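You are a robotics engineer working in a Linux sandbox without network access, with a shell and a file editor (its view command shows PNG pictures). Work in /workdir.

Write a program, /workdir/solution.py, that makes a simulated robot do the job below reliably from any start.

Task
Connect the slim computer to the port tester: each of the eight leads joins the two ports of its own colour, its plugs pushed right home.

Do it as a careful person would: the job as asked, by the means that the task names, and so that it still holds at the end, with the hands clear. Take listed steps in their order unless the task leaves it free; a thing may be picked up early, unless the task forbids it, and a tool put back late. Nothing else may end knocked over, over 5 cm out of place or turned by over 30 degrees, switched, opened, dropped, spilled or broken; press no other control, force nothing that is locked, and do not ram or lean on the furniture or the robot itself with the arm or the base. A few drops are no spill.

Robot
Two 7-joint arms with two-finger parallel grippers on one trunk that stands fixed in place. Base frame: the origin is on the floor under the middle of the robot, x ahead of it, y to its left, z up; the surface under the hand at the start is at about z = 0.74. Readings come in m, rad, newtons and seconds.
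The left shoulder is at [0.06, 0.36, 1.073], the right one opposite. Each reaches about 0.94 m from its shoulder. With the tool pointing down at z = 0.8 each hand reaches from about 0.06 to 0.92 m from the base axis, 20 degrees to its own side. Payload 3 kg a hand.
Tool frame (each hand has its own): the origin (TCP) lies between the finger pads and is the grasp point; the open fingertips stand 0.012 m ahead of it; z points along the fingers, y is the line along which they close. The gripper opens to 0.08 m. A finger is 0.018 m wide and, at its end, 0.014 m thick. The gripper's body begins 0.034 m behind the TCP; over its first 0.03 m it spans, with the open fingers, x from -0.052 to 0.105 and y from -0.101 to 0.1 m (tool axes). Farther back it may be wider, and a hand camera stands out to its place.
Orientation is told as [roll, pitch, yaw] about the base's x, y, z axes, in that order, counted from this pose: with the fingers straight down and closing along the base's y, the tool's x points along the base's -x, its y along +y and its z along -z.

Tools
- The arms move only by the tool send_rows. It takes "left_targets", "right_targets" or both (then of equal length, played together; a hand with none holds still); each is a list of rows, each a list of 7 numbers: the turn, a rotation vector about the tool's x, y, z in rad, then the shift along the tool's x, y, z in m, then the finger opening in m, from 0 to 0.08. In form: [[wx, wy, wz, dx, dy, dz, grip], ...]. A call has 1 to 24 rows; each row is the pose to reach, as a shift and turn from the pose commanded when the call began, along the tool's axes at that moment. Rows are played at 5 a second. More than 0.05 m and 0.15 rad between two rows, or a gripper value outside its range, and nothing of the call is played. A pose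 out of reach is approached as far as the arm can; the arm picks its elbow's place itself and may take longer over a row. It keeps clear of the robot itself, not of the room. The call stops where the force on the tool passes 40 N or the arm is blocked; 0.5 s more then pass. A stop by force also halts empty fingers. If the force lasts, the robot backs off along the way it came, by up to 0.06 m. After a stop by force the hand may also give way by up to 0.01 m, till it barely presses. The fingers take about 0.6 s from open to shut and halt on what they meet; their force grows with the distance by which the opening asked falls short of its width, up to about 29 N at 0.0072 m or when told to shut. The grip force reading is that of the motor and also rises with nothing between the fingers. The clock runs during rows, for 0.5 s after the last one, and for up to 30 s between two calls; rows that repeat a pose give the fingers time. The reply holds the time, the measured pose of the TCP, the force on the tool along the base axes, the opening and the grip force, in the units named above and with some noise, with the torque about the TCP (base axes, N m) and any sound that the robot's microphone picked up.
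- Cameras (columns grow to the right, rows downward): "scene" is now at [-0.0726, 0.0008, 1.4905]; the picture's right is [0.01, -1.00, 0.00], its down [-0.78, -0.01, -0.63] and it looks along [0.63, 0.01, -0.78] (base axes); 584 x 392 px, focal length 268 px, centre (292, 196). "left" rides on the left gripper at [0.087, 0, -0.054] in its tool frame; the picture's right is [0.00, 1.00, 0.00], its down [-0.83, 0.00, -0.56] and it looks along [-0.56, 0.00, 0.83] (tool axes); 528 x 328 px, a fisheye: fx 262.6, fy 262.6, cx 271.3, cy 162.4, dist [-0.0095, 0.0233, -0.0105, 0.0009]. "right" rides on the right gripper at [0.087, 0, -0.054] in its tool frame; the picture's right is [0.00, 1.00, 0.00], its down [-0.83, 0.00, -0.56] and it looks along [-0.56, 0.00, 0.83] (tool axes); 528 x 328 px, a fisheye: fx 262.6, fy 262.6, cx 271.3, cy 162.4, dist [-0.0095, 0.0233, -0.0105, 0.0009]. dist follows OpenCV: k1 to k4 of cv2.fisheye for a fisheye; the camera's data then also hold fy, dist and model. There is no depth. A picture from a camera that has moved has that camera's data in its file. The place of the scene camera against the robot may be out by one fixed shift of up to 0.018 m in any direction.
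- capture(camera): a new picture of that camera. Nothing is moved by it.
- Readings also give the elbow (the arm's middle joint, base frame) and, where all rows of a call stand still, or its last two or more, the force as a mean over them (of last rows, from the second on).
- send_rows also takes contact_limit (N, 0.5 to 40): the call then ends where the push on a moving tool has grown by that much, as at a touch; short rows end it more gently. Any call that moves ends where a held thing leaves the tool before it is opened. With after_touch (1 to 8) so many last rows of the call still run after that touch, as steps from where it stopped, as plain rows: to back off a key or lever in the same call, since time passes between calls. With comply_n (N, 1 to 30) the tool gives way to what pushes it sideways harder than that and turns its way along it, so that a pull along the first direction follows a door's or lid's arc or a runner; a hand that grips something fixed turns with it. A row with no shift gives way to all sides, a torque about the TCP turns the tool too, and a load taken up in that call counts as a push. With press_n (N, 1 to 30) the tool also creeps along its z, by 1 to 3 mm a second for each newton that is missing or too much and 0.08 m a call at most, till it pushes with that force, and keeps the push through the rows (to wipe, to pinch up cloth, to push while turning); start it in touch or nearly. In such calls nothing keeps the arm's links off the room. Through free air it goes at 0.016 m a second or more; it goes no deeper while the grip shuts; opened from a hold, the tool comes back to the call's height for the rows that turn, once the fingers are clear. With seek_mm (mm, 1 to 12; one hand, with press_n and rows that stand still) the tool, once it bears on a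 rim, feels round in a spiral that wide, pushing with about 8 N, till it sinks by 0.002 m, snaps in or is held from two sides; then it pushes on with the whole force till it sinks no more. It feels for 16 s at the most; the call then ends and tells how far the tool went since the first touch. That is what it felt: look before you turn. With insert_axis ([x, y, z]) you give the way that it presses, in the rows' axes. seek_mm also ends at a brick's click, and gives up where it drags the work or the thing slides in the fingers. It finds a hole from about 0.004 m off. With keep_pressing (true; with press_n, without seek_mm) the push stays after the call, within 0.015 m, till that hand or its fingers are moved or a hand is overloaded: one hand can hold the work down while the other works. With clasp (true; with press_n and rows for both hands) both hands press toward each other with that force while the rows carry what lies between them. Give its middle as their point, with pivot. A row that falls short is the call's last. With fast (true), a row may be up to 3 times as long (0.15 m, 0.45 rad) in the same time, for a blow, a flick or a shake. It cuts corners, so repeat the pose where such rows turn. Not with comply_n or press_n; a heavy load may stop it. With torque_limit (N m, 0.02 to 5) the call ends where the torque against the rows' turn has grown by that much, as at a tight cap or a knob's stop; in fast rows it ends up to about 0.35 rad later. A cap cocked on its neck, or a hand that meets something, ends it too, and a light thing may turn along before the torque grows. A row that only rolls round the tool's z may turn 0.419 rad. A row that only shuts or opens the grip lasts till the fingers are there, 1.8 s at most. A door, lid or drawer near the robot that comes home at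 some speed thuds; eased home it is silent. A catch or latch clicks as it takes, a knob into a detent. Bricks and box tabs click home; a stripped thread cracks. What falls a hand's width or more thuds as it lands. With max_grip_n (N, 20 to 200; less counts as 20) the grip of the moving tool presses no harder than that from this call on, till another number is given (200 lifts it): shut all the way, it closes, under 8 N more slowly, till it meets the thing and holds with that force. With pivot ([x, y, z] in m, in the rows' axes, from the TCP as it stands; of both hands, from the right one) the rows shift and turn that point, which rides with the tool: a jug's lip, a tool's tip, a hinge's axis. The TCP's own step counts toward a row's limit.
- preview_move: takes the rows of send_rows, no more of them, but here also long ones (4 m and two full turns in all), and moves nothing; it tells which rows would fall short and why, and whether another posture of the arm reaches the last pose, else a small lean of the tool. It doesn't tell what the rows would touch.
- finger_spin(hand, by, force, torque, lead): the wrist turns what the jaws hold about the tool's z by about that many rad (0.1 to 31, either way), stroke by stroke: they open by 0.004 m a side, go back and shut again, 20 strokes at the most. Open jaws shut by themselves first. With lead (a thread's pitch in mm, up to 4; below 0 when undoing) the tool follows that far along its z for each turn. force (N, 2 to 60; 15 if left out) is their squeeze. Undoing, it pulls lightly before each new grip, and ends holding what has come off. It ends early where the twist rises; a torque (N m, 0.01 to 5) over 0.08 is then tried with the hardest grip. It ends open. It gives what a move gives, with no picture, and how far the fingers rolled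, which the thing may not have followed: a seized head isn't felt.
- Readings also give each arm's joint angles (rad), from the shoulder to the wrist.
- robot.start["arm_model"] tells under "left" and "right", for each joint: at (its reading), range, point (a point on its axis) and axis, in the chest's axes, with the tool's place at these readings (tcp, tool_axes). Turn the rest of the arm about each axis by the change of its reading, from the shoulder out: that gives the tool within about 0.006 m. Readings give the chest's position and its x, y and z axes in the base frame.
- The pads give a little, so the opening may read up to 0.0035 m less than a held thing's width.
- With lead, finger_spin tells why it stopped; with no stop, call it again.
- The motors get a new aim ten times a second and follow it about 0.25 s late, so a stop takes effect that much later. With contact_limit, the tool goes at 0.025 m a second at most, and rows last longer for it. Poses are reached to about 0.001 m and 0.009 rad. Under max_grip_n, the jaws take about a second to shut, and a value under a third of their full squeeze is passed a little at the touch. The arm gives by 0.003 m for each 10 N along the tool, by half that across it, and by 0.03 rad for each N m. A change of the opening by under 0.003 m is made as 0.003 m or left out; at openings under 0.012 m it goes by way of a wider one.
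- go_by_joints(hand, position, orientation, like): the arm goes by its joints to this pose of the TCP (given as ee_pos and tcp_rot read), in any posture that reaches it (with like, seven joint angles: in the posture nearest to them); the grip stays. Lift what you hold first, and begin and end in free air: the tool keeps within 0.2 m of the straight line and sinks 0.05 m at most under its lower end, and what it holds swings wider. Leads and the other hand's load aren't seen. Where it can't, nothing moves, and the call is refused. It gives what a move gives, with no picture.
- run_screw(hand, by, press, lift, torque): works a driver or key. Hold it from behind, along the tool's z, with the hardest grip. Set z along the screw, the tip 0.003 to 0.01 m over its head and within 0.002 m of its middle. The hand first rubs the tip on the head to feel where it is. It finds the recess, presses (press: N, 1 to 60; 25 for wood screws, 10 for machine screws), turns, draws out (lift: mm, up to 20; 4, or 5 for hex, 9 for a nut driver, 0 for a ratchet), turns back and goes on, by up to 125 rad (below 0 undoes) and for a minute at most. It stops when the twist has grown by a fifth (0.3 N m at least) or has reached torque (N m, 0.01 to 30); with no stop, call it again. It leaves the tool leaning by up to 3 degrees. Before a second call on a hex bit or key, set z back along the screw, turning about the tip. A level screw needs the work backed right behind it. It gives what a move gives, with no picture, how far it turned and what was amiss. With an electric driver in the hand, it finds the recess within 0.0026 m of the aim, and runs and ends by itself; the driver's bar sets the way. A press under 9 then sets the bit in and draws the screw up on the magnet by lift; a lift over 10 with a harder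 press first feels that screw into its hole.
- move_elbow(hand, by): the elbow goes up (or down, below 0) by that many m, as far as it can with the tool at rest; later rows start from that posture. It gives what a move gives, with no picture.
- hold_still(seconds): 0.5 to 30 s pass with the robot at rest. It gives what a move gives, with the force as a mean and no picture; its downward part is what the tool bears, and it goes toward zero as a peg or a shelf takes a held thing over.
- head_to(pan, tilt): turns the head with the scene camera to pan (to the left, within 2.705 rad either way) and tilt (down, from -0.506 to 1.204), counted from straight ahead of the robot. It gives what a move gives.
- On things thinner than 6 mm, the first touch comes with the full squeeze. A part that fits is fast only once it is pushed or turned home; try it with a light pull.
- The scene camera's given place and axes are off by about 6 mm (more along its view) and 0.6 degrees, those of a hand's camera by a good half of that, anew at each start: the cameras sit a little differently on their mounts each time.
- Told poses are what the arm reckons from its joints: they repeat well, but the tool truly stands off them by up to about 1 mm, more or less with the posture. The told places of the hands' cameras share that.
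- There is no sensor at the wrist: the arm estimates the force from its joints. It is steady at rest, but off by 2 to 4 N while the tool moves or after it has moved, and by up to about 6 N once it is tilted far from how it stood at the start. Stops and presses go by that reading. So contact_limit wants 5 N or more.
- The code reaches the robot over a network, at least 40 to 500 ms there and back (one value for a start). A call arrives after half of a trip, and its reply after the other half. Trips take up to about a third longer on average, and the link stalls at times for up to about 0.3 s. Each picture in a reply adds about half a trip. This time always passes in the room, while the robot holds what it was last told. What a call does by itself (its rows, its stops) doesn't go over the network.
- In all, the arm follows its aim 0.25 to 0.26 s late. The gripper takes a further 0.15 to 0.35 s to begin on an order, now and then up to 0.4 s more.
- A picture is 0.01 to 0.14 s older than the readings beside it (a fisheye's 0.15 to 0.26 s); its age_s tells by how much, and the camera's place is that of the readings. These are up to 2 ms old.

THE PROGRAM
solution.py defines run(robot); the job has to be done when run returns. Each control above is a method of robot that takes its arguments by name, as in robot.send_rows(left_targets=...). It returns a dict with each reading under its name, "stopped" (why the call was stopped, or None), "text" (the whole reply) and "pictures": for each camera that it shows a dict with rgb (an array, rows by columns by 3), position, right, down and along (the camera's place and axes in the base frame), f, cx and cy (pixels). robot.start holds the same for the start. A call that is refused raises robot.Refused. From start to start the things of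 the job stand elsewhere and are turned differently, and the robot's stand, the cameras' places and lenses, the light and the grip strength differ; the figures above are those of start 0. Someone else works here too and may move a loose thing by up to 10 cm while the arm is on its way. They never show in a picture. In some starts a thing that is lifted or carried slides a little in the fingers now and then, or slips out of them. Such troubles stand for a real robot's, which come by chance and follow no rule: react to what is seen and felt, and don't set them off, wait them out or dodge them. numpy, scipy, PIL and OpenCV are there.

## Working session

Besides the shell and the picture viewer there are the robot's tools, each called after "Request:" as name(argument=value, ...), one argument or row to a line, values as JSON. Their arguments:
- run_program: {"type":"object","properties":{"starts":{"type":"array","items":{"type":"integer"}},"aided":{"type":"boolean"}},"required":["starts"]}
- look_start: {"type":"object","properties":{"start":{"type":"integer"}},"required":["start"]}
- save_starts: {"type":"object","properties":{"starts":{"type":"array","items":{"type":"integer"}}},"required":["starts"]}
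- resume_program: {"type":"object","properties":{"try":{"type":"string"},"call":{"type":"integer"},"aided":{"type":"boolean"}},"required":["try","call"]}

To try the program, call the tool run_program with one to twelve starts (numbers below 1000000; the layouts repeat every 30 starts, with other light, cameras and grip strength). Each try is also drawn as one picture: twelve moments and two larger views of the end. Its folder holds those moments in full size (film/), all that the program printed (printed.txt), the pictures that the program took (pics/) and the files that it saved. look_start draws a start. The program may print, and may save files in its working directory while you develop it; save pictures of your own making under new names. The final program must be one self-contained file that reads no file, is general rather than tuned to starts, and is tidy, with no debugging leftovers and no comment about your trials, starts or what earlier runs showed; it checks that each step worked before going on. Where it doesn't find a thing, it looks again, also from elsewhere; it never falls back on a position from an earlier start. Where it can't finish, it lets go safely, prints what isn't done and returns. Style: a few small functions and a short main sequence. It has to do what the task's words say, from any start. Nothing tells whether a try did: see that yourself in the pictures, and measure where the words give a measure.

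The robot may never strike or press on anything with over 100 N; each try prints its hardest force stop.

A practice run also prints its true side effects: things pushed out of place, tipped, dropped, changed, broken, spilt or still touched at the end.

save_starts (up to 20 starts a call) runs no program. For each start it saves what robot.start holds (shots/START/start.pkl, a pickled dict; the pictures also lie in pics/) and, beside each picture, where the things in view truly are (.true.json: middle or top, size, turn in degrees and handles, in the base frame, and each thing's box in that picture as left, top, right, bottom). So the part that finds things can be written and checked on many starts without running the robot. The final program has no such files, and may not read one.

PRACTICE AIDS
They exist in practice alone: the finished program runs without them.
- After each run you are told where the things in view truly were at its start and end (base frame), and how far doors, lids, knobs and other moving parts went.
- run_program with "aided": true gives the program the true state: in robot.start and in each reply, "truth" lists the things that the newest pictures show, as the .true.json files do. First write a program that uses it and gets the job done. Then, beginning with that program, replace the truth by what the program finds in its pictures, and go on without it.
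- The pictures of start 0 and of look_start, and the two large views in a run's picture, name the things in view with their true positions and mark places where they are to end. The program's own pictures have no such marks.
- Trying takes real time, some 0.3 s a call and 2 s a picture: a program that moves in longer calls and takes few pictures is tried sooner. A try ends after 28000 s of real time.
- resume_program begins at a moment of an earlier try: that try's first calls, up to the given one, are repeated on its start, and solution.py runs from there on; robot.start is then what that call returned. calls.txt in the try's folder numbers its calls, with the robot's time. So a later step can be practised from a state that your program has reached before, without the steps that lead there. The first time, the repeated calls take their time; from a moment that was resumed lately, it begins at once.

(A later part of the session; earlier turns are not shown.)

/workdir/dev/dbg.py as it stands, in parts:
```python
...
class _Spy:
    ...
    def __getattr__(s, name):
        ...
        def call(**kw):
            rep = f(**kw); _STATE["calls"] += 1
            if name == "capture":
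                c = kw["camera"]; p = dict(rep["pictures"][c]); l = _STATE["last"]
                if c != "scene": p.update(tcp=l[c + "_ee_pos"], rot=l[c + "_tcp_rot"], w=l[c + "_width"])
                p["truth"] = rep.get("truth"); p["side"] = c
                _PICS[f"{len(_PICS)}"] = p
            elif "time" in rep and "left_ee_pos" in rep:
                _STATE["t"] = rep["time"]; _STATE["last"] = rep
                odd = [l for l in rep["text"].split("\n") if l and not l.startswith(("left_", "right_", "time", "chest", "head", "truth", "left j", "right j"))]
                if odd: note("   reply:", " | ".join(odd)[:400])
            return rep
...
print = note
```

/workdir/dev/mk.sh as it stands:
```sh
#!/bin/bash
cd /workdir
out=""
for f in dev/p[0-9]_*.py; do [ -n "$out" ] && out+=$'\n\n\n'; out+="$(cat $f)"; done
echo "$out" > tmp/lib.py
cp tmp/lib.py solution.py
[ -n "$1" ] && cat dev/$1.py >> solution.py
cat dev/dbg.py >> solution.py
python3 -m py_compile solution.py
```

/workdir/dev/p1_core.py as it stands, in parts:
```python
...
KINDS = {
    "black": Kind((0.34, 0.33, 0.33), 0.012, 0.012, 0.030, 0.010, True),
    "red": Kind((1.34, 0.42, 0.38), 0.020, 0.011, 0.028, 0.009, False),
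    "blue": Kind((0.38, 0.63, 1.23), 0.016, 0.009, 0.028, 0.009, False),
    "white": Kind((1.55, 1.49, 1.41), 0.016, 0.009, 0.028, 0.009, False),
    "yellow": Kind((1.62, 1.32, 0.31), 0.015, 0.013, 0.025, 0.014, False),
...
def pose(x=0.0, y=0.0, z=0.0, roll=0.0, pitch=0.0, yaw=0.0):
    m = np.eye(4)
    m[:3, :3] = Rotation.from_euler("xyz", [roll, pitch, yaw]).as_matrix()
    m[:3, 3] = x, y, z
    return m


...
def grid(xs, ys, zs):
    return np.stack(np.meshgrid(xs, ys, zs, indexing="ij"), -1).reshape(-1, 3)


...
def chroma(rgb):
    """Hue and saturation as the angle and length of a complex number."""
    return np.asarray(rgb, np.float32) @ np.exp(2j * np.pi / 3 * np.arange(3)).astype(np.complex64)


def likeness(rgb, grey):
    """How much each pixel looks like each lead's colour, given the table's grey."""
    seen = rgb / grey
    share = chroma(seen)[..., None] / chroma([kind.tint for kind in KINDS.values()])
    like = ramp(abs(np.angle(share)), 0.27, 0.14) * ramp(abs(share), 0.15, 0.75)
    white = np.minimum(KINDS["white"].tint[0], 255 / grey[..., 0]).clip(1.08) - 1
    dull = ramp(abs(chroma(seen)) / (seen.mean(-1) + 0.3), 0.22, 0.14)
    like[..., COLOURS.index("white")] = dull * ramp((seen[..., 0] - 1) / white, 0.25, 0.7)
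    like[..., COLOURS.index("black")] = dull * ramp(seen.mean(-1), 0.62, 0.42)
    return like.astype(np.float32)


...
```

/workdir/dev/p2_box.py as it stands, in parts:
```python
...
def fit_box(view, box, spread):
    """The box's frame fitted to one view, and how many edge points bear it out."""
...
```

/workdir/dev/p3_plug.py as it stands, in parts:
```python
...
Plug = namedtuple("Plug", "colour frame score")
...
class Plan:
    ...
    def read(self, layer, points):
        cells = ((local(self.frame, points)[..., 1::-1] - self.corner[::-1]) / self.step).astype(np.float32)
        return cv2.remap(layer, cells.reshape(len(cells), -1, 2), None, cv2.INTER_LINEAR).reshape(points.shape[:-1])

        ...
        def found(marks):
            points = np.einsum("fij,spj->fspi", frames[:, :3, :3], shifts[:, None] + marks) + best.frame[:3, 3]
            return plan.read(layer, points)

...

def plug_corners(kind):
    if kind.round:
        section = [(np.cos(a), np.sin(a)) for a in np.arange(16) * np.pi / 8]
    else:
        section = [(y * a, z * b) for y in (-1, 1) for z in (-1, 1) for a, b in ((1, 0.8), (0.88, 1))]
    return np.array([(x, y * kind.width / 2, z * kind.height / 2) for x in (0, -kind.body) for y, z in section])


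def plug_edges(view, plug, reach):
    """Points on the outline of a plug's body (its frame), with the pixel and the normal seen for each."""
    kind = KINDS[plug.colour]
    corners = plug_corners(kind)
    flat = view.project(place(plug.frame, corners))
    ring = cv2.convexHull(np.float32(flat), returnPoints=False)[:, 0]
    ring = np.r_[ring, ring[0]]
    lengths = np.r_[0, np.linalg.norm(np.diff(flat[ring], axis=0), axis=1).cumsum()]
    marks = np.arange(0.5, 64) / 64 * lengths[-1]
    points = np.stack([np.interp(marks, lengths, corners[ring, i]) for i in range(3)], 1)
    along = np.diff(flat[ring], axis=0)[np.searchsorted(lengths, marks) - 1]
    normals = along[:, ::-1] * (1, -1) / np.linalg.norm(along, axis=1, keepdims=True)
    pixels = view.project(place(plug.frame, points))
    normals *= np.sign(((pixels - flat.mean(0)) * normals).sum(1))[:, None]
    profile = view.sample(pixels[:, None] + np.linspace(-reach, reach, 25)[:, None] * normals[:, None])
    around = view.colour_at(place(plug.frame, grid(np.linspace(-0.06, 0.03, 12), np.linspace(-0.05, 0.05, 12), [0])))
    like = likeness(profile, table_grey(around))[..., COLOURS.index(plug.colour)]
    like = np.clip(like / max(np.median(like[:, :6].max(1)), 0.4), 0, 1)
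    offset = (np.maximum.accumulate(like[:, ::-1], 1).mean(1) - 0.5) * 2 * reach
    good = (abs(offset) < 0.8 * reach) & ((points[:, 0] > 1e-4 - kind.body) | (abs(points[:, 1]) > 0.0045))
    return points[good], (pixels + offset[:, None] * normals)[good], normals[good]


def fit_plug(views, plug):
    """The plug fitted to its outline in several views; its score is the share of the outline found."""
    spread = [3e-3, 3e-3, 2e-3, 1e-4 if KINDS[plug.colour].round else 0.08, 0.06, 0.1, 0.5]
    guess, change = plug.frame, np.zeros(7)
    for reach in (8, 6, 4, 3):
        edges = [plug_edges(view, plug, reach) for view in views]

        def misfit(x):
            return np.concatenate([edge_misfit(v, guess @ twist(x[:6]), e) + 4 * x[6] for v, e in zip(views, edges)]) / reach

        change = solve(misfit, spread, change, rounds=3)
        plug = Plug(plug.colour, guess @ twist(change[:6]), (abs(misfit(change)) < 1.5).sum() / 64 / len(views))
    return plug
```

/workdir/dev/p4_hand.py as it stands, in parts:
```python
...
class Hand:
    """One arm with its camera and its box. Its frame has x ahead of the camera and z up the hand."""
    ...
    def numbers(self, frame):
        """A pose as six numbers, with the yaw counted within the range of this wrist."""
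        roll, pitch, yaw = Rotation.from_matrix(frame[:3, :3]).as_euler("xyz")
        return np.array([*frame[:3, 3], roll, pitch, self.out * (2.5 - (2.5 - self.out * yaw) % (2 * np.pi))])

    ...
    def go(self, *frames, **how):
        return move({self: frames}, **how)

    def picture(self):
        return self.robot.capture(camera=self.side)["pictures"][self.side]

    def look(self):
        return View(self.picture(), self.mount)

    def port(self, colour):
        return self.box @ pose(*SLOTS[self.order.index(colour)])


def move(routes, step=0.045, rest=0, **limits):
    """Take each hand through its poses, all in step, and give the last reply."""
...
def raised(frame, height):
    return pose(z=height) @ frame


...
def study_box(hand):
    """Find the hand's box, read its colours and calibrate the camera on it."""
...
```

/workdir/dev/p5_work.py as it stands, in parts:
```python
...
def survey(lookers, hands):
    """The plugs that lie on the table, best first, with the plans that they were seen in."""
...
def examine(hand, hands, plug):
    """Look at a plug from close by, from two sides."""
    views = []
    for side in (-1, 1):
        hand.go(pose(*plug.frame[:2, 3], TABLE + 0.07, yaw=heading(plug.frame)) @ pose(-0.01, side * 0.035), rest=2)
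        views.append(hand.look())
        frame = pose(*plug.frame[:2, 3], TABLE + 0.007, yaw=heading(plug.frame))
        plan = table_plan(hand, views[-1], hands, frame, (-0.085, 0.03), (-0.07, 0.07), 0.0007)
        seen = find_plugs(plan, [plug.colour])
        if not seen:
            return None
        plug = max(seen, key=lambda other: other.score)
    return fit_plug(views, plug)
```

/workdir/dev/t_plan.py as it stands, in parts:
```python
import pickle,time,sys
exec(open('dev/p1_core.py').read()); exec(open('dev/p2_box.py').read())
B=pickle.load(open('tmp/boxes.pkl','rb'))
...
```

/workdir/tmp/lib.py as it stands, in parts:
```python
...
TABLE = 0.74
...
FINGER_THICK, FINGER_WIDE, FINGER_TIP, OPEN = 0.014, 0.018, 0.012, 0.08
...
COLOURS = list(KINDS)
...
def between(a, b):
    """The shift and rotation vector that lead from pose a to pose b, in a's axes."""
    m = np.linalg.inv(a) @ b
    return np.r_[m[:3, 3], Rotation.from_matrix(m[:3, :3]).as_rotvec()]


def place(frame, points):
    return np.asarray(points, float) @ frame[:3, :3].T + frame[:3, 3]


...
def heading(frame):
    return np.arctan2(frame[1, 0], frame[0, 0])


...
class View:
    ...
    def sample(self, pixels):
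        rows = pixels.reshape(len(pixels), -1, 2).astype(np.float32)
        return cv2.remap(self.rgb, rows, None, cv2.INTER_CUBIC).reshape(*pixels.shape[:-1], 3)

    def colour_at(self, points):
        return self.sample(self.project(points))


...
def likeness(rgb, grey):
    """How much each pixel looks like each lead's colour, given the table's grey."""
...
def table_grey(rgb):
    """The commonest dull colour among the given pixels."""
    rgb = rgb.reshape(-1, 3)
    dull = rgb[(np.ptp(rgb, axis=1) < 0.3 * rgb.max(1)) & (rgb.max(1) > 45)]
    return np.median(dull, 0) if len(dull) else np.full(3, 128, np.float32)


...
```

View /workdir/tmp/a.png

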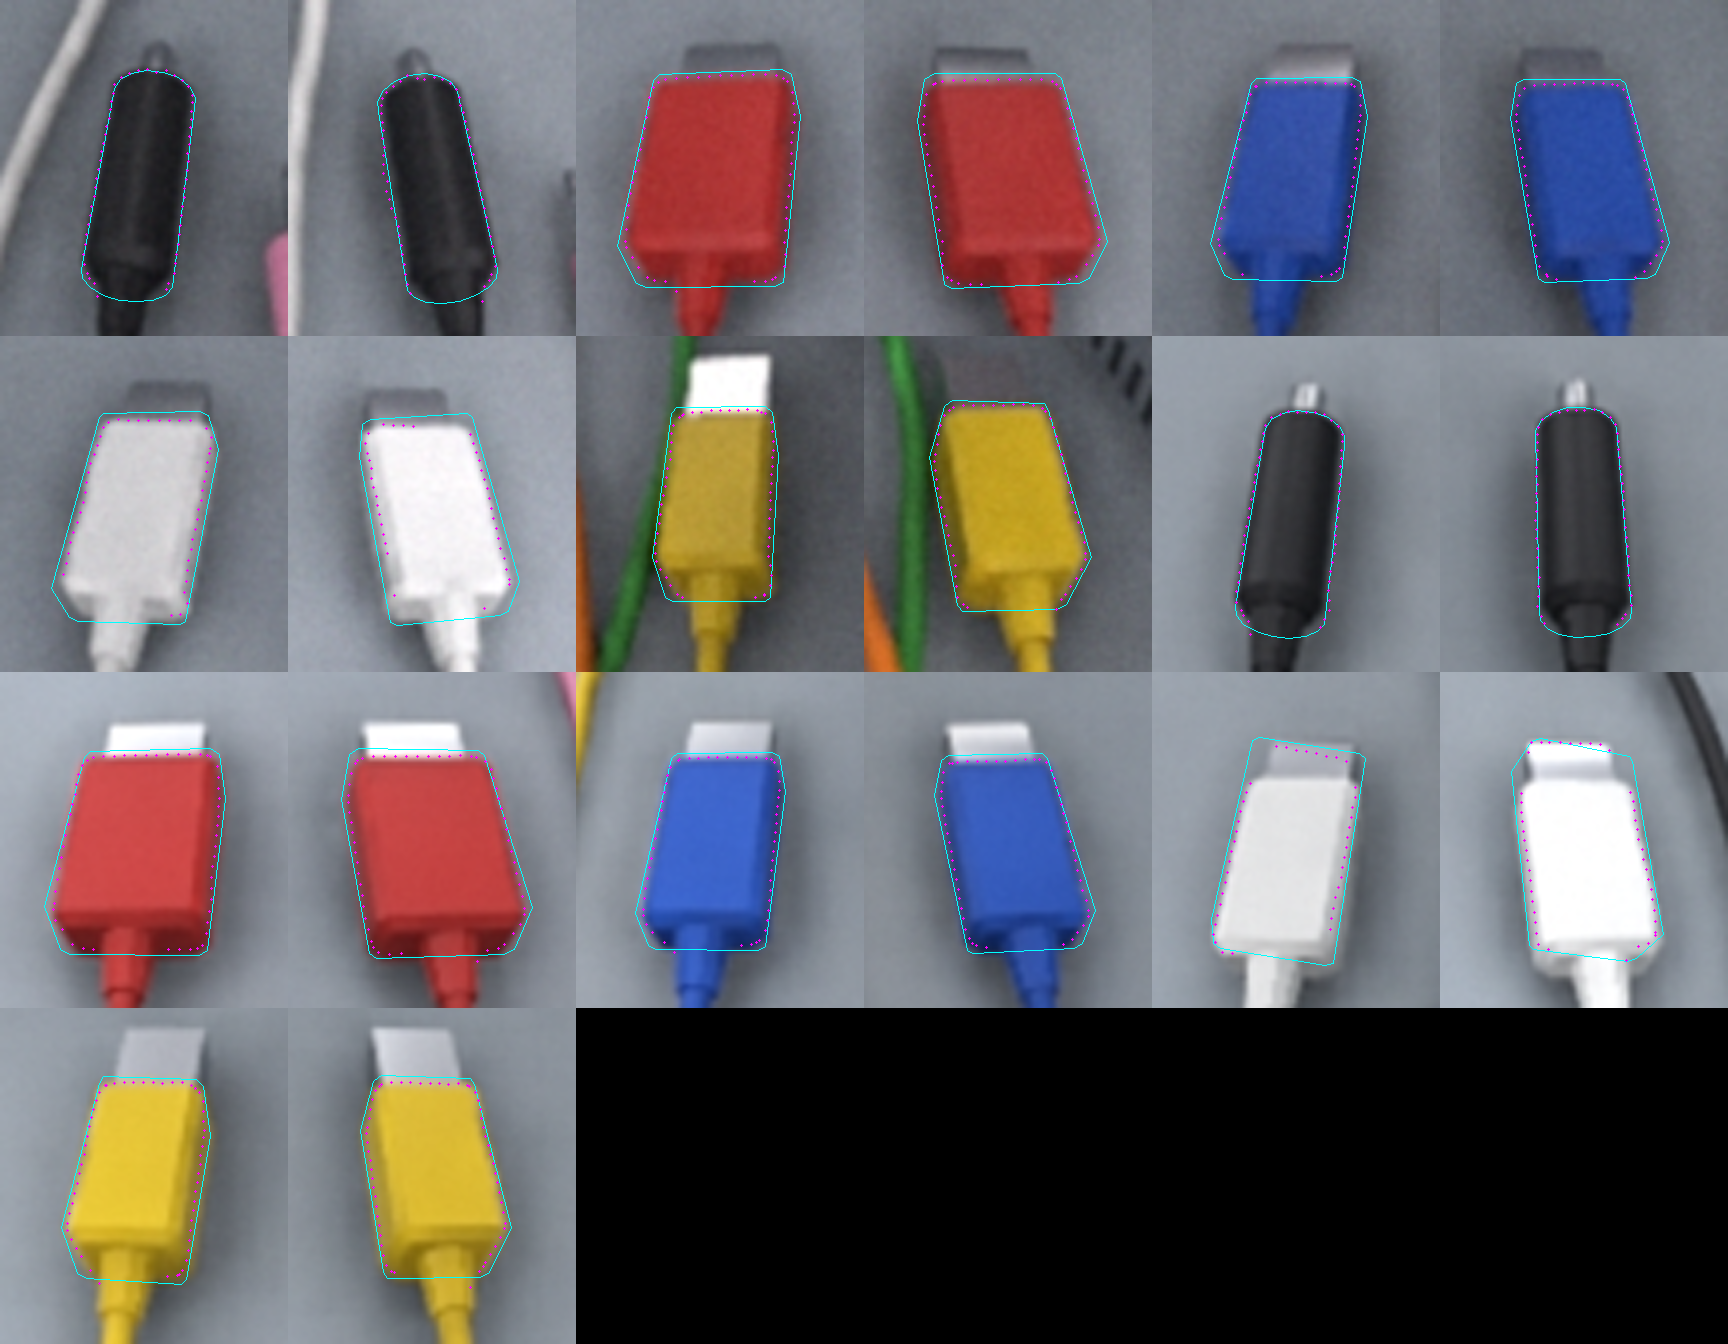

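```bash
cd /workdir; sed -i 's/"left j", "right j"))/"left j", "right j", "stops so"))/' dev/dbg.py; python3 - <<'E'
s=open('dev/p3_plug.py').read()
a=s.index('def plug_corners'); b=s.index('def plug_edges')
s=s[:a]+'''def plug_corners(kind):
    """The corners of a plug's body: a cylinder or a cuboid, with bevelled edges."""
    if kind.round:
        ring = np.exp(1j * np.arange(16) * np.pi / 8) * kind.width / 2
        return np.array([(x, at.real, at.imag) for x in (-0.0003, 0.0003 - kind.body) for at in ring])
    half = np.array([kind.body, kind.width, kind.height]) / 2
    signs = grid(*[[-1, 1]] * 3)
    return (signs[:, None] * (half - 0.0012 * (1 - np.eye(3)))).reshape(-1, 3) - (kind.body / 2, 0, 0)


'''+s[b:]
s=s.replace("((points[:, 0] > 1e-4 - kind.body) | (abs(points[:, 1]) > 0.0045))","((points[:, 0] > 0.0013 - kind.body) | (abs(points[:, 1]) > 0.0045))")
s=s.replace('''def fit_plug(views, plug):
    """The plug fitted to its outline in several views; its score is the share of the outline found."""
''','''def fit_plug(views, plug):
    """The plug fitted to its outline in several views; its score is the share of the outline found."""
    fits = [fit_outline(views, plug._replace(frame=plug.frame @ pose(ahead))) for ahead in (0.002, -0.004)]
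    return max(fits, key=lambda fit: fit.score)


def fit_outline(views, plug):
''')
open('dev/p3_plug.py','w').write(s)
s=open('dev/p1_core.py').read()
s=s.replace('''    share = chroma(seen)[..., None] / chroma([kind.tint for kind in KINDS.values()])
''','''    tints = np.array([kind.tint for kind in KINDS.values()], np.float32)
    shade = np.clip(seen.max(-1, keepdims=True) / 0.9, 0.45, 1)
    share = chroma(seen)[..., None] / chroma(tints) / shade
''')
open('dev/p1_core.py','w').write(s)
E
dev/mk.sh e2; for s in 31 34 38; do python3 dev/t_fit.py 010_start$s red white blue yellow black; done
```

```text
left black [0.4798 0.3783 0.7442] [0.0001 0.0033 1.5929] 0.88
left red [0.5471 0.4841 0.7453] [-0.0059 -0.0052  1.614 ] 0.86
left blue [0.6668 0.3414 0.7439] [0.0048 0.0194 1.5852] 0.88
left white [0.4979 0.4453 0.7456] [0.109  0.0534 1.5943] 0.77
left yellow [0.6017 0.2905 0.7474] [ 0.0032 -0.0162  1.5802] 0.87
right black [ 0.5066 -0.2557  0.7447] [ 0.0004  0.0139 -1.5087] 0.88
right red [ 0.5726 -0.1465  0.7465] [ 0.0005 -0.0178 -1.53  ] 0.73
right blue [ 0.6784 -0.2912  0.743 ] [-0.0009  0.007  -1.5499] 0.88
right white [ 0.6014 -0.1643  0.7507] [-0.0375 -0.0031 -1.0835] 0.53
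right yellow [ 0.6053 -0.3353  0.7474] [ 0.0259 -0.0008 -1.5575] 0.88
left black [0.3874 0.3777 0.7438] [0.0001 0.0013 1.4831] 0.88
left red [0.4026 0.4738 0.7455] [-0.0201 -0.0047  1.6235] 0.9
left blue [0.5233 0.3759 0.7443] [0.     0.0133 1.5728] 0.88
left white [0.3615 0.4816 0.7446] [0.0154 0.0459 1.5932] 0.84
left yellow [0.4626 0.3427 0.747 ] [ 0.0207 -0.0224  1.5783] 0.88
right black [ 0.3234 -0.2555  0.7438] [-0.0001 -0.0058 -1.6745] 0.88
right red [ 0.4358 -0.1564  0.746 ] [-0.0078  0.0149 -1.5226] 0.9
right blue [ 0.5325 -0.2513  0.7449] [-0.0039  0.0368 -1.5461] 0.88
right white [ 0.3675 -0.1511  0.7444] [ 0.0408  0.1047 -1.5588] 0.73
right yellow [ 0.4639 -0.2832  0.7479] [-0.0177 -0.015  -1.5721] 0.89
left black [0.4923 0.3619 0.7444] [0.0003 0.0161 1.6625] 0.85
left red [0.5375 0.4629 0.7463] [-0.0042 -0.0175  1.6442] 0.9
left blue [0.6793 0.4247 0.7448] [0.0031 0.013  1.5232] 0.88
left white [0.4811 0.4349 0.7465] [0.021  0.0311 1.5105] 0.8
left yellow [0.7297 0.269  0.7483] [ 0.0531 -0.0202  1.3723] 0.87
right black [ 0.4895 -0.2693  0.7444] [ 0.0003  0.0116 -1.4913] 0.88
right red [ 0.5877 -0.1669  0.746 ] [-0.0044  0.0144 -1.4901] 0.9
right blue [ 0.6544 -0.2072  0.7446] [ 0.0007  0.0206 -1.6092] 0.89
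right white [ 0.5081 -0.191   0.7483] [ 0.2683 -0.0429 -1.6668] 0.62
right yellow [ 0.6646 -0.3525  0.7473] [ 0.032   0.0017 -1.6722] 0.88
```

```bash
cd /workdir; python3 - <<'E'
s=open('dev/p3_plug.py').read()
a=s.index('    profile = view.sample(pixels[:, None] + np.linspace(-reach'); b=s.index('    return points[good], (pixels + offset[:, None] * normals)[good], normals[good]\n\n\ndef fit_plug')
s=s[:a]+'''    steps = np.arange(-reach, reach + 0.1, 0.25)
    profile = view.sample(pixels[:, None] + steps[:, None] * normals[:, None])
    around = view.colour_at(place(plug.frame, grid(np.linspace(-0.06, 0.03, 12), np.linspace(-0.05, 0.05, 12), [0])))
    light = (profile / table_grey(around)).mean(-1)
    body = {"black": -1.5 * light.clip(0, 0.8), "white": 2 * np.log(light.clip(0.7))}.get(plug.colour)
    if body is None:
        body = likeness(profile, table_grey(around))[..., COLOURS.index(plug.colour)]
    fall = np.maximum(-gaussian_filter1d(body, 2, order=1, mode="nearest"), 1e-6)
    offset = fall ** 4 @ steps / (fall ** 4).sum(1)
    beside_relief = (points[:, 0] > 0.0013 - kind.body) | (abs(points[:, 1]) > 0.0045)
    good = (fall.max(1) > 0.025) & (abs(offset) < 0.8 * reach) & beside_relief
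'''+s[b:]
open('dev/p3_plug.py','w').write(s)
E
dev/mk.sh e2; for s in 31 34 38; do python3 dev/t_fit.py 010_start$s white black red pink; done
```

```text
left black [0.4797 0.3781 0.7448] [0.0006 0.0206 1.5957] 0.88
left red [0.5472 0.4841 0.7452] [-0.0199 -0.0073  1.6099] 0.87
left white [0.498  0.4447 0.7454] [ 0.0404 -0.028   1.5883] 0.88
left pink [0.5285 0.2854 0.7446] [-0.0003 -0.0084  1.6074] 0.84
right black [ 0.5068 -0.2556  0.7453] [ 0.0008  0.0257 -1.5078] 0.89
right red [ 0.5726 -0.1467  0.7456] [-0.0066  0.0058 -1.5346] 0.7
right white [ 0.6015 -0.1649  0.7503] [-0.0296  0.0242 -1.0952] 0.57
right pink [ 0.5521 -0.3461  0.7454] [-0.0001 -0.0033 -1.5354] 0.84
left black [0.3874 0.3775 0.7442] [0.0006 0.0141 1.4819] 0.88
left red [0.4025 0.4739 0.7451] [-0.008  -0.0012  1.6259] 0.91
left white [0.3616 0.4814 0.7439] [ 0.0452 -0.0006  1.5876] 0.89
left pink [0.5337 0.2891 0.7437] [-0.0004 -0.0117  1.6343] 0.84
right black [ 0.3235 -0.2553  0.7444] [ 0.0003  0.0139 -1.6735] 0.88
right red [ 0.4358 -0.1565  0.7458] [-0.0052  0.0093 -1.5213] 0.91
right white [ 0.3675 -0.1503  0.7441] [ 0.0417  0.0631 -1.5526] 0.8
right pink [ 0.51   -0.3407  0.7448] [-0.0003 -0.0088 -1.6138] 0.85
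left black [0.4924 0.3616 0.7454] [0.0002 0.0155 1.6608] 0.88
left red [0.5374 0.4631 0.7458] [ 0.0093 -0.0081  1.6477] 0.89
left white [0.4811 0.4348 0.7462] [-0.0286 -0.0241  1.5057] 0.91
left pink [0.5177 0.3379 0.7454] [-0.0003 -0.0065  1.8233] 0.84
right black [ 0.4895 -0.2692  0.7451] [ 0.0007  0.0294 -1.4926] 0.88
right red [ 0.5877 -0.167   0.7457] [-0.009   0.0124 -1.4941] 0.9
right white [ 0.5085 -0.1891  0.7458] [ 0.0168  0.025  -1.6458] 0.87
right pink [ 0.5621 -0.2912  0.7452] [ 0.0001  0.0032 -1.537 ] 0.84
```

```bash
cd /workdir; python3 - <<'E'
s=open('dev/p5_work.py').read()
s=s.replace("TABLE + 0.07, yaw=heading(plug.frame)) @ pose(-0.01, side * 0.035), rest=2)","TABLE + 0.095, yaw=heading(plug.frame)) @ pose(-0.005, side * 0.04), rest=2)")
s+='''

def settled(plug):
    """The plug, laid flat on the table if it was seen to lie nearly so."""
    kind = KINDS[plug.colour]
    ends = place(plug.frame, [(0, 0, 0), (-kind.body, 0, 0)])[:, 2] - TABLE - kind.height / 2
    if ends.max() > 0.0017:
        return plug
    return plug._replace(frame=pose(*plug.frame[:2, 3], TABLE + kind.height / 2, yaw=heading(plug.frame)))


def grasp_frame(plug, by_relief, high=0.0):
    kind = KINDS[plug.colour]
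    back = kind.body + (FINGER_WIDE / 2 + 0.001 if by_relief else -FINGER_WIDE / 2)
    middle = place(plug.frame, (-back, 0, 0))
    return pose(*middle[:2], middle[2] + FINGER_TIP + 0.001 - kind.height / 2 + high, yaw=heading(plug.frame))


def pick(hand, plug, by_relief, high=0.0):
    kind, at = KINDS[plug.colour], grasp_frame(plug, by_relief, high)
    hand.grip = (0.007 if by_relief else kind.width) + 0.008
    hand.go(raised(at, 0.075))
    hand.go(raised(at, 0.015), step=0.02)
    reply = hand.go(at, step=0.005, contact_limit=10)
    hand.grip = 0
    hand.go(hand.aim, rest=4)
    x, _, z, _, pitch, _ = hand.numbers(np.linalg.inv(hand.tool) @ plug.frame)
    hand.held = Plug(plug.colour, pose(x, 0, z, pitch=pitch), 1)
    print("pick", hand.side, plug.colour, by_relief, reply["stopped"], hand.width, hand.force, np.array([x, z, pitch]))
'''
open('dev/p5_work.py','w').write(s)
E
cat > dev/e3.py <<'E'


def start(robot):
    hands = [Hand(robot, side) for side in ("left", "right")]
    move({h: [pose(0.5, h.out * 0.36, TABLE + 0.28)] for h in hands})
    for h in hands:
        study_box(h)
        h.go(pose(0.5, h.out * 0.36, TABLE + 0.28))
    _pk.dump({h.side: (h.mount, h.box, h.order) for h in hands}, open("state.pkl", "wb"))
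    return hands

def rel(h, tag):
    p = np.linalg.inv(h.port(h.held.colour)) @ h.tool @ h.held.frame
    print("  ", tag, np.round(p[:3, 3] * 1000, 1), "F", np.round(h.force, 1), "w", h.width)

def refit(h):
    home = h.port(h.held.colour) @ np.linalg.inv(h.held.frame)
    h.go(raised(home @ pose(-0.025), 0.065), rest=2)
    b, n = fit_box(h.look(), h.box, [3e-3, 3e-3, 1e-3, 2e-3, 2e-3, 0.02])
    print("refit", n, np.round(between(h.box, b) * 1000, 1))
    h.box = b

def attempt(h, off, seek):
    kind = KINDS[h.held.colour]
    refit(h)
    print("try", h.held.colour, off, "seek" if seek else "plain")
    tip = pose(kind.tip)
    home = h.port(h.held.colour) @ pose(0, off[0] / 1000, off[1] / 1000, pitch=np.radians(off[2])) @ np.linalg.inv(tip) @ np.linalg.inv(h.held.frame)
    h.go(home @ pose(-0.012), step=0.02); h.go(home @ pose(-0.003), step=0.005, rest=2); rel(h, "front")
    if seek:
        r = h.go(h.aim, rest=2, press_n=25, seek_mm=4, insert_axis=[-1, 0, 0]); h.aim = h.tool; rel(h, "sought")
    else:
        for d in (0.003, 0.006, 0.009, 0.012, 0.015, 0.018, 0.021):
            if d > kind.tip + 0.0075: break
            r = h.go(home @ pose(d), step=0.004, rest=1); rel(h, d)
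            if "snap" in r["text"] or r["stopped"] or abs(h.force[0]) > 27: break
        h.aim = h.tool
    h.picture()
    for d in (3, 3, 3, 3, 4):
        r = h.go(h.aim @ pose(-d / 1000), step=0.005, rest=1); rel(h, "pull")
    h.go(h.aim @ pose(-0.015), step=0.005)

def run(robot):
    hands = start(robot)
    plugs = survey(hands, hands)
    h = hands[1]
    hands[0].go(pose(0.5, 0.4, TABLE + 0.28))
    for c, relief in (("pink", False),):
        q = [p for p in plugs if p.colour == c and p.frame[1, 3] * h.out > 0][0]
        h.grip = 0.06
        h.go(pose(*q.frame[:2, 3], TABLE + 0.13, yaw=heading(q.frame)))
        f = settled(examine(h, hands, q))
        pick(h, f, relief, 0.003); h.picture()
        h.go(raised(h.aim, 0.02), step=0.01); h.go(raised(h.aim, 0.10), rest=2); h.picture()
        for off, seek in (((0, 0, 0), False), ((0, 0, 0), True), ((0, 1.2, 0), False), ((0, -2.5, 0), True), ((2, 2, 0), True), ((0, 0, 5), False)):
            attempt(h, off, seek)
E
dev/mk.sh e3
```

```text
(no output)
```

Request:
run_program(
  starts=[37],
  aided=true,
)

```text
start 37: the program ran to its end; ended at 178 s after 142 calls; force stops 0; side effects: pt pink lead b is still touched; picture: runs/011_start37/film.png
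truly, at the start (base frame, m): black test lead middle [0.382, -0.02, 0.742]; black test plug middle [0.376, 0.283, 0.746], turned 1.0 degrees; black test plug middle [0.387, -0.324, 0.746], turned -179.0 degrees; red test lead middle [0.464, 0.116, 0.742]; red test plug middle [0.44, 0.417, 0.745], turned 5.0 degrees; red test plug middle [0.489, -0.186, 0.745], turned -175.0 degrees; blue test lead middle [0.578, -0.048, 0.742]; blue test plug middle [0.568, 0.255, 0.744], turned 2.0 degrees; blue test plug middle [0.588, -0.35, 0.744], turned -178.0 degrees; white test lead middle [0.424, 0.036, 0.742]; white test plug middle [0.423, 0.339, 0.744], turned 0.0 degrees; white test plug middle [0.424, -0.266, 0.744], turned -180.0 degrees; yellow test lead middle [0.524, 0.012, 0.743]; yellow test plug middle [0.56, 0.311, 0.746], turned -17.0 degrees; yellow test plug middle [0.523, -0.291, 0.746], turned -179.0 degrees; green test lead middle [0.617, -0.014, 0.742]
truly, at the end (base frame, m): black test lead middle [0.382, -0.02, 0.742]; black test plug middle [0.376, 0.283, 0.746], turned 1.0 degrees; black test plug middle [0.387, -0.324, 0.746], turned -179.0 degrees; red test lead middle [0.464, 0.116, 0.742]; red test plug middle [0.44, 0.417, 0.745], turned 5.0 degrees; red test plug middle [0.489, -0.186, 0.745], turned -175.0 degrees; blue test lead middle [0.578, -0.048, 0.742]; blue test plug middle [0.568, 0.255, 0.744], turned 2.0 degrees; blue test plug middle [0.588, -0.35, 0.744], turned -178.0 degrees; white test lead middle [0.424, 0.036, 0.742]; white test plug middle [0.423, 0.339, 0.744], turned 0.0 degrees; white test plug middle [0.424, -0.266, 0.744], turned -180.0 degrees; yellow test lead middle [0.524, 0.012, 0.743]; yellow test plug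 middle [0.56, 0.311, 0.746], turned -17.0 degrees; yellow test plug middle [0.523, -0.291, 0.746], turned -179.0 degrees; green test lead middle [0.617, -0.014, 0.742]
```

```bash
cd /workdir; cut -c1-420 runs/011_start37/log.txt
```

```text
[17 t=22 p8] left 5.1756682 blaredbluwhiyelgrepinora [ 0.0003 -0.0053  0.009  -0.0043 -0.0108 -0.0065] [ 0.6689  0.1624  0.7814 -0.0041 -0.0032 -0.0235] 0.1365738326362137
[34 t=45 p16] right 4.9300127 blublayelredpinwhioragre [ 0.0006 -0.0007 -0.002  -0.0033  0.0045 -0.0009] [ 0.6694 -0.1347  0.7817 -0.0039 -0.0036 -0.0119] 0.1539631908844325
[51 t=69 p22] pick right pink False None 0.0084 [ 1.3 -1.5  0.8] [ 0.0163 -0.0108  0.    ]
[57 t=76 p25] refit 120 [ 0.1 -0.2  0.1  0.1 -0.2  1.5]
[57 t=76 p25] try pink (0, 0, 0) plain
[59 t=79 p25]    front [-17.4  -0.2  -0.1] F [ 0.  -1.5  0.2] w 0.0084
[60 t=80 p25]    0.003 [-11.6  -0.1  -0.3] F [ 0.4 -0.7 -0.5] w 0.0084
[61 t=82 p25]    0.006 [-9.7  0.4 -0.4] F [-2.8 -2.   0.3] w 0.0084
[62 t=83 p25]    0.009 [-6.5  0.2 -0.5] F [-2.1  0.1 -2.1] w 0.0084
[63 t=84 p25]    0.012 [-5.1  0.4 -0.4] F [-7.7 -1.8 -0.1] w 0.0084
[64 t=85 p25]    0.015 [-3.7  0.3 -0.6] F [-13.3  -1.6   3.3] w 0.0084
[65 t=86 p25]    reply: heard: snap
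[65 t=86 p25]    0.018 [ 0.8  0.2 -0.7] F [-9.3 -1.2  3.5] w 0.0084
[67 t=87 p26]    pull [ 0.7  0.2 -0.7] F [-1.1 -1.4  0.8] w 0.0084
[68 t=88 p26]    pull [ 0.4  0.3 -0.5] F [ 8.1 -0.6 -4. ] w 0.0084
[69 t=90 p26]    pull [-2.5  0.2 -0.4] F [ 7.3  0.  -4.4] w 0.0084
[70 t=91 p26]    pull [-7.9  0.3 -0.4] F [ 4.  -0.1 -2.9] w 0.0084
[71 t=92 p26]    reply: heard: pop
[71 t=92 p26]    pull [-12.2  -0.2  -0.1] F [ 1.5 -0.7  0.2] w 0.0084
[74 t=95 p27] refit 122 [-0.2  0.3 -0.3 -0.8  2.8 -0.1]
[74 t=95 p27] try pink (0, 0, 0) seek
[76 t=98 p27]    front [-14.1  -0.4   1. ] F [ 1.  -1.1 -0.4] w 0.0084
[77 t=102 p27]    reply: the right tool went since the first touch: [0.01, 0.0, 0.0006] | heard: snap | stopped in row 3 (right hand): it sank and bears again, or is held from two sides; the commanded pose is now the measured one
[77 t=102 p27]    sought [ 0.9 -0.  -0.3] F [-1.4 -0.7  0.9] w 0.0084
[79 t=103 p28]    pull [ 0.9 -0.  -0.3] F [ 5.5  0.2 -1.8] w 0.0084
[80 t=104 p28]    pull [-1.  -0.1 -0.2] F [ 8.3  0.5 -2.6] w 0.0084
[81 t=106 p28]    pull [-6.7 -0.1 -0.1] F [ 3.1 -1.5 -1.4] w 0.0084
[82 t=107 p28]    reply: heard: pop
[82 t=107 p28]    pull [-10.8   0.   -0.1] F [ 0.6 -1.5  0. ] w 0.0084
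[83 t=108 p28]    pull [-14.5  -0.2  -0.2] F [ 1.3 -1.7 -0.7] w 0.0084
[86 t=111 p29] refit 109 [ 0.   0.2  0.1  0.1  1.9 -2. ]
[86 t=111 p29] try pink (0, 1.2, 0) plain
[88 t=114 p29]    front [-16.7   0.3   0.7] F [ 1.7 -0.9  0. ] w 0.0084
[89 t=115 p29]    0.003 [-11.4  -0.2  -0.3] F [-1.5 -0.2 -1.2] w 0.0084
[90 t=116 p29]    0.006 [-9.  -0.2 -0.5] F [-5.  -1.4 -2.1] w 0.0084
[91 t=117 p29]    0.009 [-5.7 -0.3 -0.7] F [-3.1 -1.  -1.5] w 0.0084
[92 t=118 p29]    0.012 [-4.4 -0.2 -0.7] F [-8.1 -1.   0.3] w 0.0084
[93 t=119 p29]    0.015 [-3.  -0.2 -0.5] F [-15.1  -3.3   1.7] w 0.0084
[94 t=120 p29]    reply: heard: snap
[94 t=120 p29]    0.018 [ 1.1 -0.2 -0.6] F [-9.7 -2.4 -0.1] w 0.0084
[96 t=122 p30]    pull [ 1.1 -0.3 -0.6] F [-3.  -1.2 -2.5] w 0.0084
[97 t=123 p30]    pull [ 1.1 -0.3 -0.7] F [ 6.   0.3 -5.6] w 0.0084
[98 t=124 p30]    pull [-1.2 -0.3 -0.6] F [ 8.4 -0.5 -6.5] w 0.0084
[99 t=125 p30]    pull [-7.2 -0.2 -0.4] F [ 3.   0.2 -3.1] w 0.0084
[100 t=126 p30]    reply: heard: pop
[100 t=126 p30]    pull [-11.7  -0.2   0.4] F [ 0.2  0.  -1.8] w 0.0084
[103 t=129 p31] refit 121 [ 0.2 -0.3 -0.2  2.1 -2.7  0.9]
[103 t=129 p31] try pink (0, -2.5, 0) seek
[105 t=132 p31]    front [-13.7   0.4  -0.7] F [-1.  -1.4  0.1] w 0.0084
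[106 t=136 p31]    reply: the right tool went since the first touch: [0.0102, 0.0, 0.0008] | heard: snap | stopped in row 3 (right hand): it sank and bears again, or is held from two sides; the commanded pose is now the measured one
[106 t=136 p31]    sought [ 0.9  0.2 -0.5] F [-1. -3.  0.] w 0.0084
[108 t=137 p32]    pull [ 0.8  0.2 -0.4] F [ 5.8 -1.5 -2.4] w 0.0084
[109 t=138 p32]    pull [-1.5  0.  -0.2] F [ 9.4 -1.  -3.7] w 0.0084
[110 t=139 p32]    pull [-7.1  0.1  0. ] F [ 4.1 -1.3  0.1] w 0.0084
[111 t=140 p32]    reply: heard: pop
[111 t=140 p32]    pull [-10.8   0.1  -0.2] F [ 1.3 -1.6  0.1] w 0.0084
[112 t=142 p32]    pull [-15.    0.3  -0.3] F [ 1.4 -1.6 -1.2] w 0.0084
[115 t=144 p33] refit 136 [-0.2  0.1  0.1 -1.6  4.3  1.4]
[115 t=144 p33] try pink (2, 2, 0) seek
[117 t=147 p33]    front [-16.4   2.    1.7] F [ 0.2 -1.1  0.3] w 0.0084
[118 t=153 p33]    reply: the right tool went since the first touch: [0.0144, -0.0024, -0.0018] | heard: snap | stopped in row 3 (right hand): it sank and bears again, or is held from two sides; the commanded pose is now the measured one
[118 t=153 p33]    sought [ 1.1 -0.1 -0.4] F [-0.2 -2.6  1.1] w 0.0084
[120 t=154 p34]    pull [ 1.  -0.1 -0.4] F [ 6.6 -1.6 -1.7] w 0.0084
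[121 t=155 p34]    pull [-1.3 -0.3 -0.6] F [ 8.2  1.2 -3.3] w 0.0084
[122 t=156 p34]    pull [-6.6  0.2 -0.7] F [ 2.9 -0.9 -0.3] w 0.0084
[123 t=157 p34]    reply: heard: pop
[123 t=157 p34]    pull [-10.7  -0.   -0.4] F [ 0.8 -1.9  0.1] w 0.0084
[124 t=158 p34]    pull [-14.3  -0.2  -0.7] F [ 1.7 -1.8  1. ] w 0.0084
[127 t=161 p35] refit 116 [ 0.  -0.3 -0.1  0.5 -2.5 -0.5]
[127 t=161 p35] try pink (0, 0, 5) plain
[129 t=164 p35]    front [-17.    0.2   0.5] F [ 1.1 -1.4  0.9] w 0.0084
[130 t=166 p35]    0.003 [-10.9   0.3   0.2] F [-0.5 -1.6 -1.8] w 0.0084
[131 t=166 p35]    0.006 [-8.7  0.2  0.2] F [-3.7 -3.4  1.5] w 0.0084
[132 t=168 p35]    0.009 [-5.8  0.4  0. ] F [-3.9 -2.3  1.2] w 0.0084
[133 t=169 p35]    0.012 [-5.7  0.3 -0. ] F [-12.4  -3.3   4.2] w 0.0084
[134 t=170 p35]    0.015 [-3.6  0.1 -0.4] F [-15.9  -5.1   6.4] w 0.0084
[135 t=171 p35]    reply: heard: snap
[135 t=171 p35]    0.018 [ 1.1  0.1 -0.7] F [-9.8 -2.1  2.9] w 0.0088
[137 t=172 p36]    pull [ 1.1  0.1 -0.8] F [-2.7 -0.9  1. ] w 0.0088
[138 t=173 p36]    pull [ 1.1  0.  -0.7] F [ 6.8  0.7 -3.3] w 0.0088
[139 t=174 p36]    pull [-1.8  0.  -0.9] F [ 9.9  0.5 -4.8] w 0.0088
[140 t=175 p36]    pull [-7.2  0.  -0.9] F [ 3.5 -0.2 -2.8] w 0.0088
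[141 t=176 p36]    reply: heard: pop
[141 t=176 p36]    pull [-11.4   0.2  -0.4] F [-0.2 -1.2 -2.1] w 0.0088
```

```bash
cd /workdir; python3 - <<'E'
s=open('dev/e3.py').read()
s=s[:s.index('def attempt')]
open('dev/ecommon.py','w').write(s)
s+='''def attempt(h, off):
    kind = KINDS[h.held.colour]
    print("try", h.held.colour, off)
    tip = pose(kind.tip)
    home = h.port(h.held.colour) @ pose(0, off[0] / 1000, off[1] / 1000, np.radians(off[3]), np.radians(off[2])) @ np.linalg.inv(tip) @ np.linalg.inv(h.held.frame)
    h.go(home @ pose(-0.012), step=0.02); h.go(home @ pose(-0.003), step=0.005, rest=2); rel(h, "front")
    r = h.go(h.aim, rest=2, press_n=28, seek_mm=4, insert_axis=[-1, 0, 0]); h.aim = h.tool; rel(h, "sought")
    h.picture()
    h.go(h.aim @ pose(-0.004), step=0.005, rest=1); rel(h, "pull")
    h.go(h.aim @ pose(-0.025), step=0.003)

def run(robot):
    hands = start(robot)
    for h, c, relief in ((hands[0], "white", True), (hands[0], "red", True), (hands[1], "yellow", False), (hands[1], "black", True)):
        plugs = survey(hands, hands)
        q = [p for p in plugs if p.colour == c and p.frame[1, 3] * h.out > 0][0]
        move({g: [pose(0.5, g.out * 0.4, TABLE + 0.25)] for g in hands})
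        h.grip = 0.06
        h.go(pose(*q.frame[:2, 3], TABLE + 0.13, yaw=heading(q.frame)))
        f = settled(examine(h, hands, q))
        pick(h, f, relief, 0.0 if relief else 0.003); h.picture(); at = h.aim
        h.go(raised(h.aim, 0.02), step=0.01); h.go(raised(h.aim, 0.10), rest=2); h.picture()
        refit(h)
        for off in ((0, 0, 0, 0), (0, 2.5, 0, 0), (0, 0, 7, 0), (0, 0, 0, 8), (0, 0, -7, 0), (0, 0, 0, 0)):
            attempt(h, off)
        h.go(raised(h.aim, 0.08), raised(at, 0.1), raised(at, 0.003)); h.grip = 0.03; h.go(h.aim, rest=3); h.go(raised(at, 0.12)); h.grip = OPEN
'''
open('dev/e3.py','w').write(s)
E
dev/mk.sh e3
```

```text
(no output)
```

Request:
run_program(
  starts=[67],
)

```text
start 67: the program ran to its end; ended at 633 s after 279 calls; force stops 4, the hardest at 40 N; side effects: none; picture: runs/012_start67/film.png
truly, at the start (base frame, m): black test lead middle [0.382, -0.02, 0.742]; black test plug middle [0.376, 0.283, 0.746], turned 1.0 degrees; black test plug middle [0.387, -0.324, 0.746], turned -179.0 degrees; red test lead middle [0.464, 0.116, 0.742]; red test plug middle [0.44, 0.417, 0.745], turned 5.0 degrees; red test plug middle [0.489, -0.186, 0.745], turned -175.0 degrees; blue test lead middle [0.578, -0.048, 0.742]; blue test plug middle [0.568, 0.255, 0.744], turned 2.0 degrees; blue test plug middle [0.588, -0.35, 0.744], turned -178.0 degrees; white test lead middle [0.424, 0.036, 0.742]; white test plug middle [0.423, 0.339, 0.744], turned 0.0 degrees; white test plug middle [0.424, -0.266, 0.744], turned -180.0 degrees; yellow test lead middle [0.524, 0.012, 0.743]; yellow test plug middle [0.56, 0.311, 0.746], turned -17.0 degrees; yellow test plug middle [0.523, -0.291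, 0.746], turned -179.0 degrees; green test lead middle [0.617, -0.014, 0.742]
truly, at the end (base frame, m): black test lead middle [0.466, 0.01, 0.746]; black test plug middle [0.386, 0.262, 0.746], turned 0.0 degrees; black test plug middle [0.662, -0.022, 0.746], turned 157.0 degrees; red test lead middle [0.464, 0.116, 0.742]; red test plug middle [0.44, 0.417, 0.745], turned 5.0 degrees; red test plug middle [0.489, -0.186, 0.745], turned -175.0 degrees; blue test lead middle [0.578, -0.048, 0.742]; blue test plug middle [0.568, 0.255, 0.744], turned 2.0 degrees; blue test plug middle [0.588, -0.35, 0.744], turned -178.0 degrees; white test lead middle [0.468, 0.037, 0.745]; white test plug middle [0.65, 0.182, 0.747], turned -111.0 degrees; white test plug middle [0.424, -0.245, 0.744], turned -179.0 degrees; yellow test lead middle [0.515, 0.007, 0.743]; yellow test plug middle [0.557, 0.301, 0.746], turned -24.0 degrees; yellow test plug middle [0.523, -0.293, 0.746], turned 178.0 degrees; green test lead middle [0.617, -0.014, 0.742]
```

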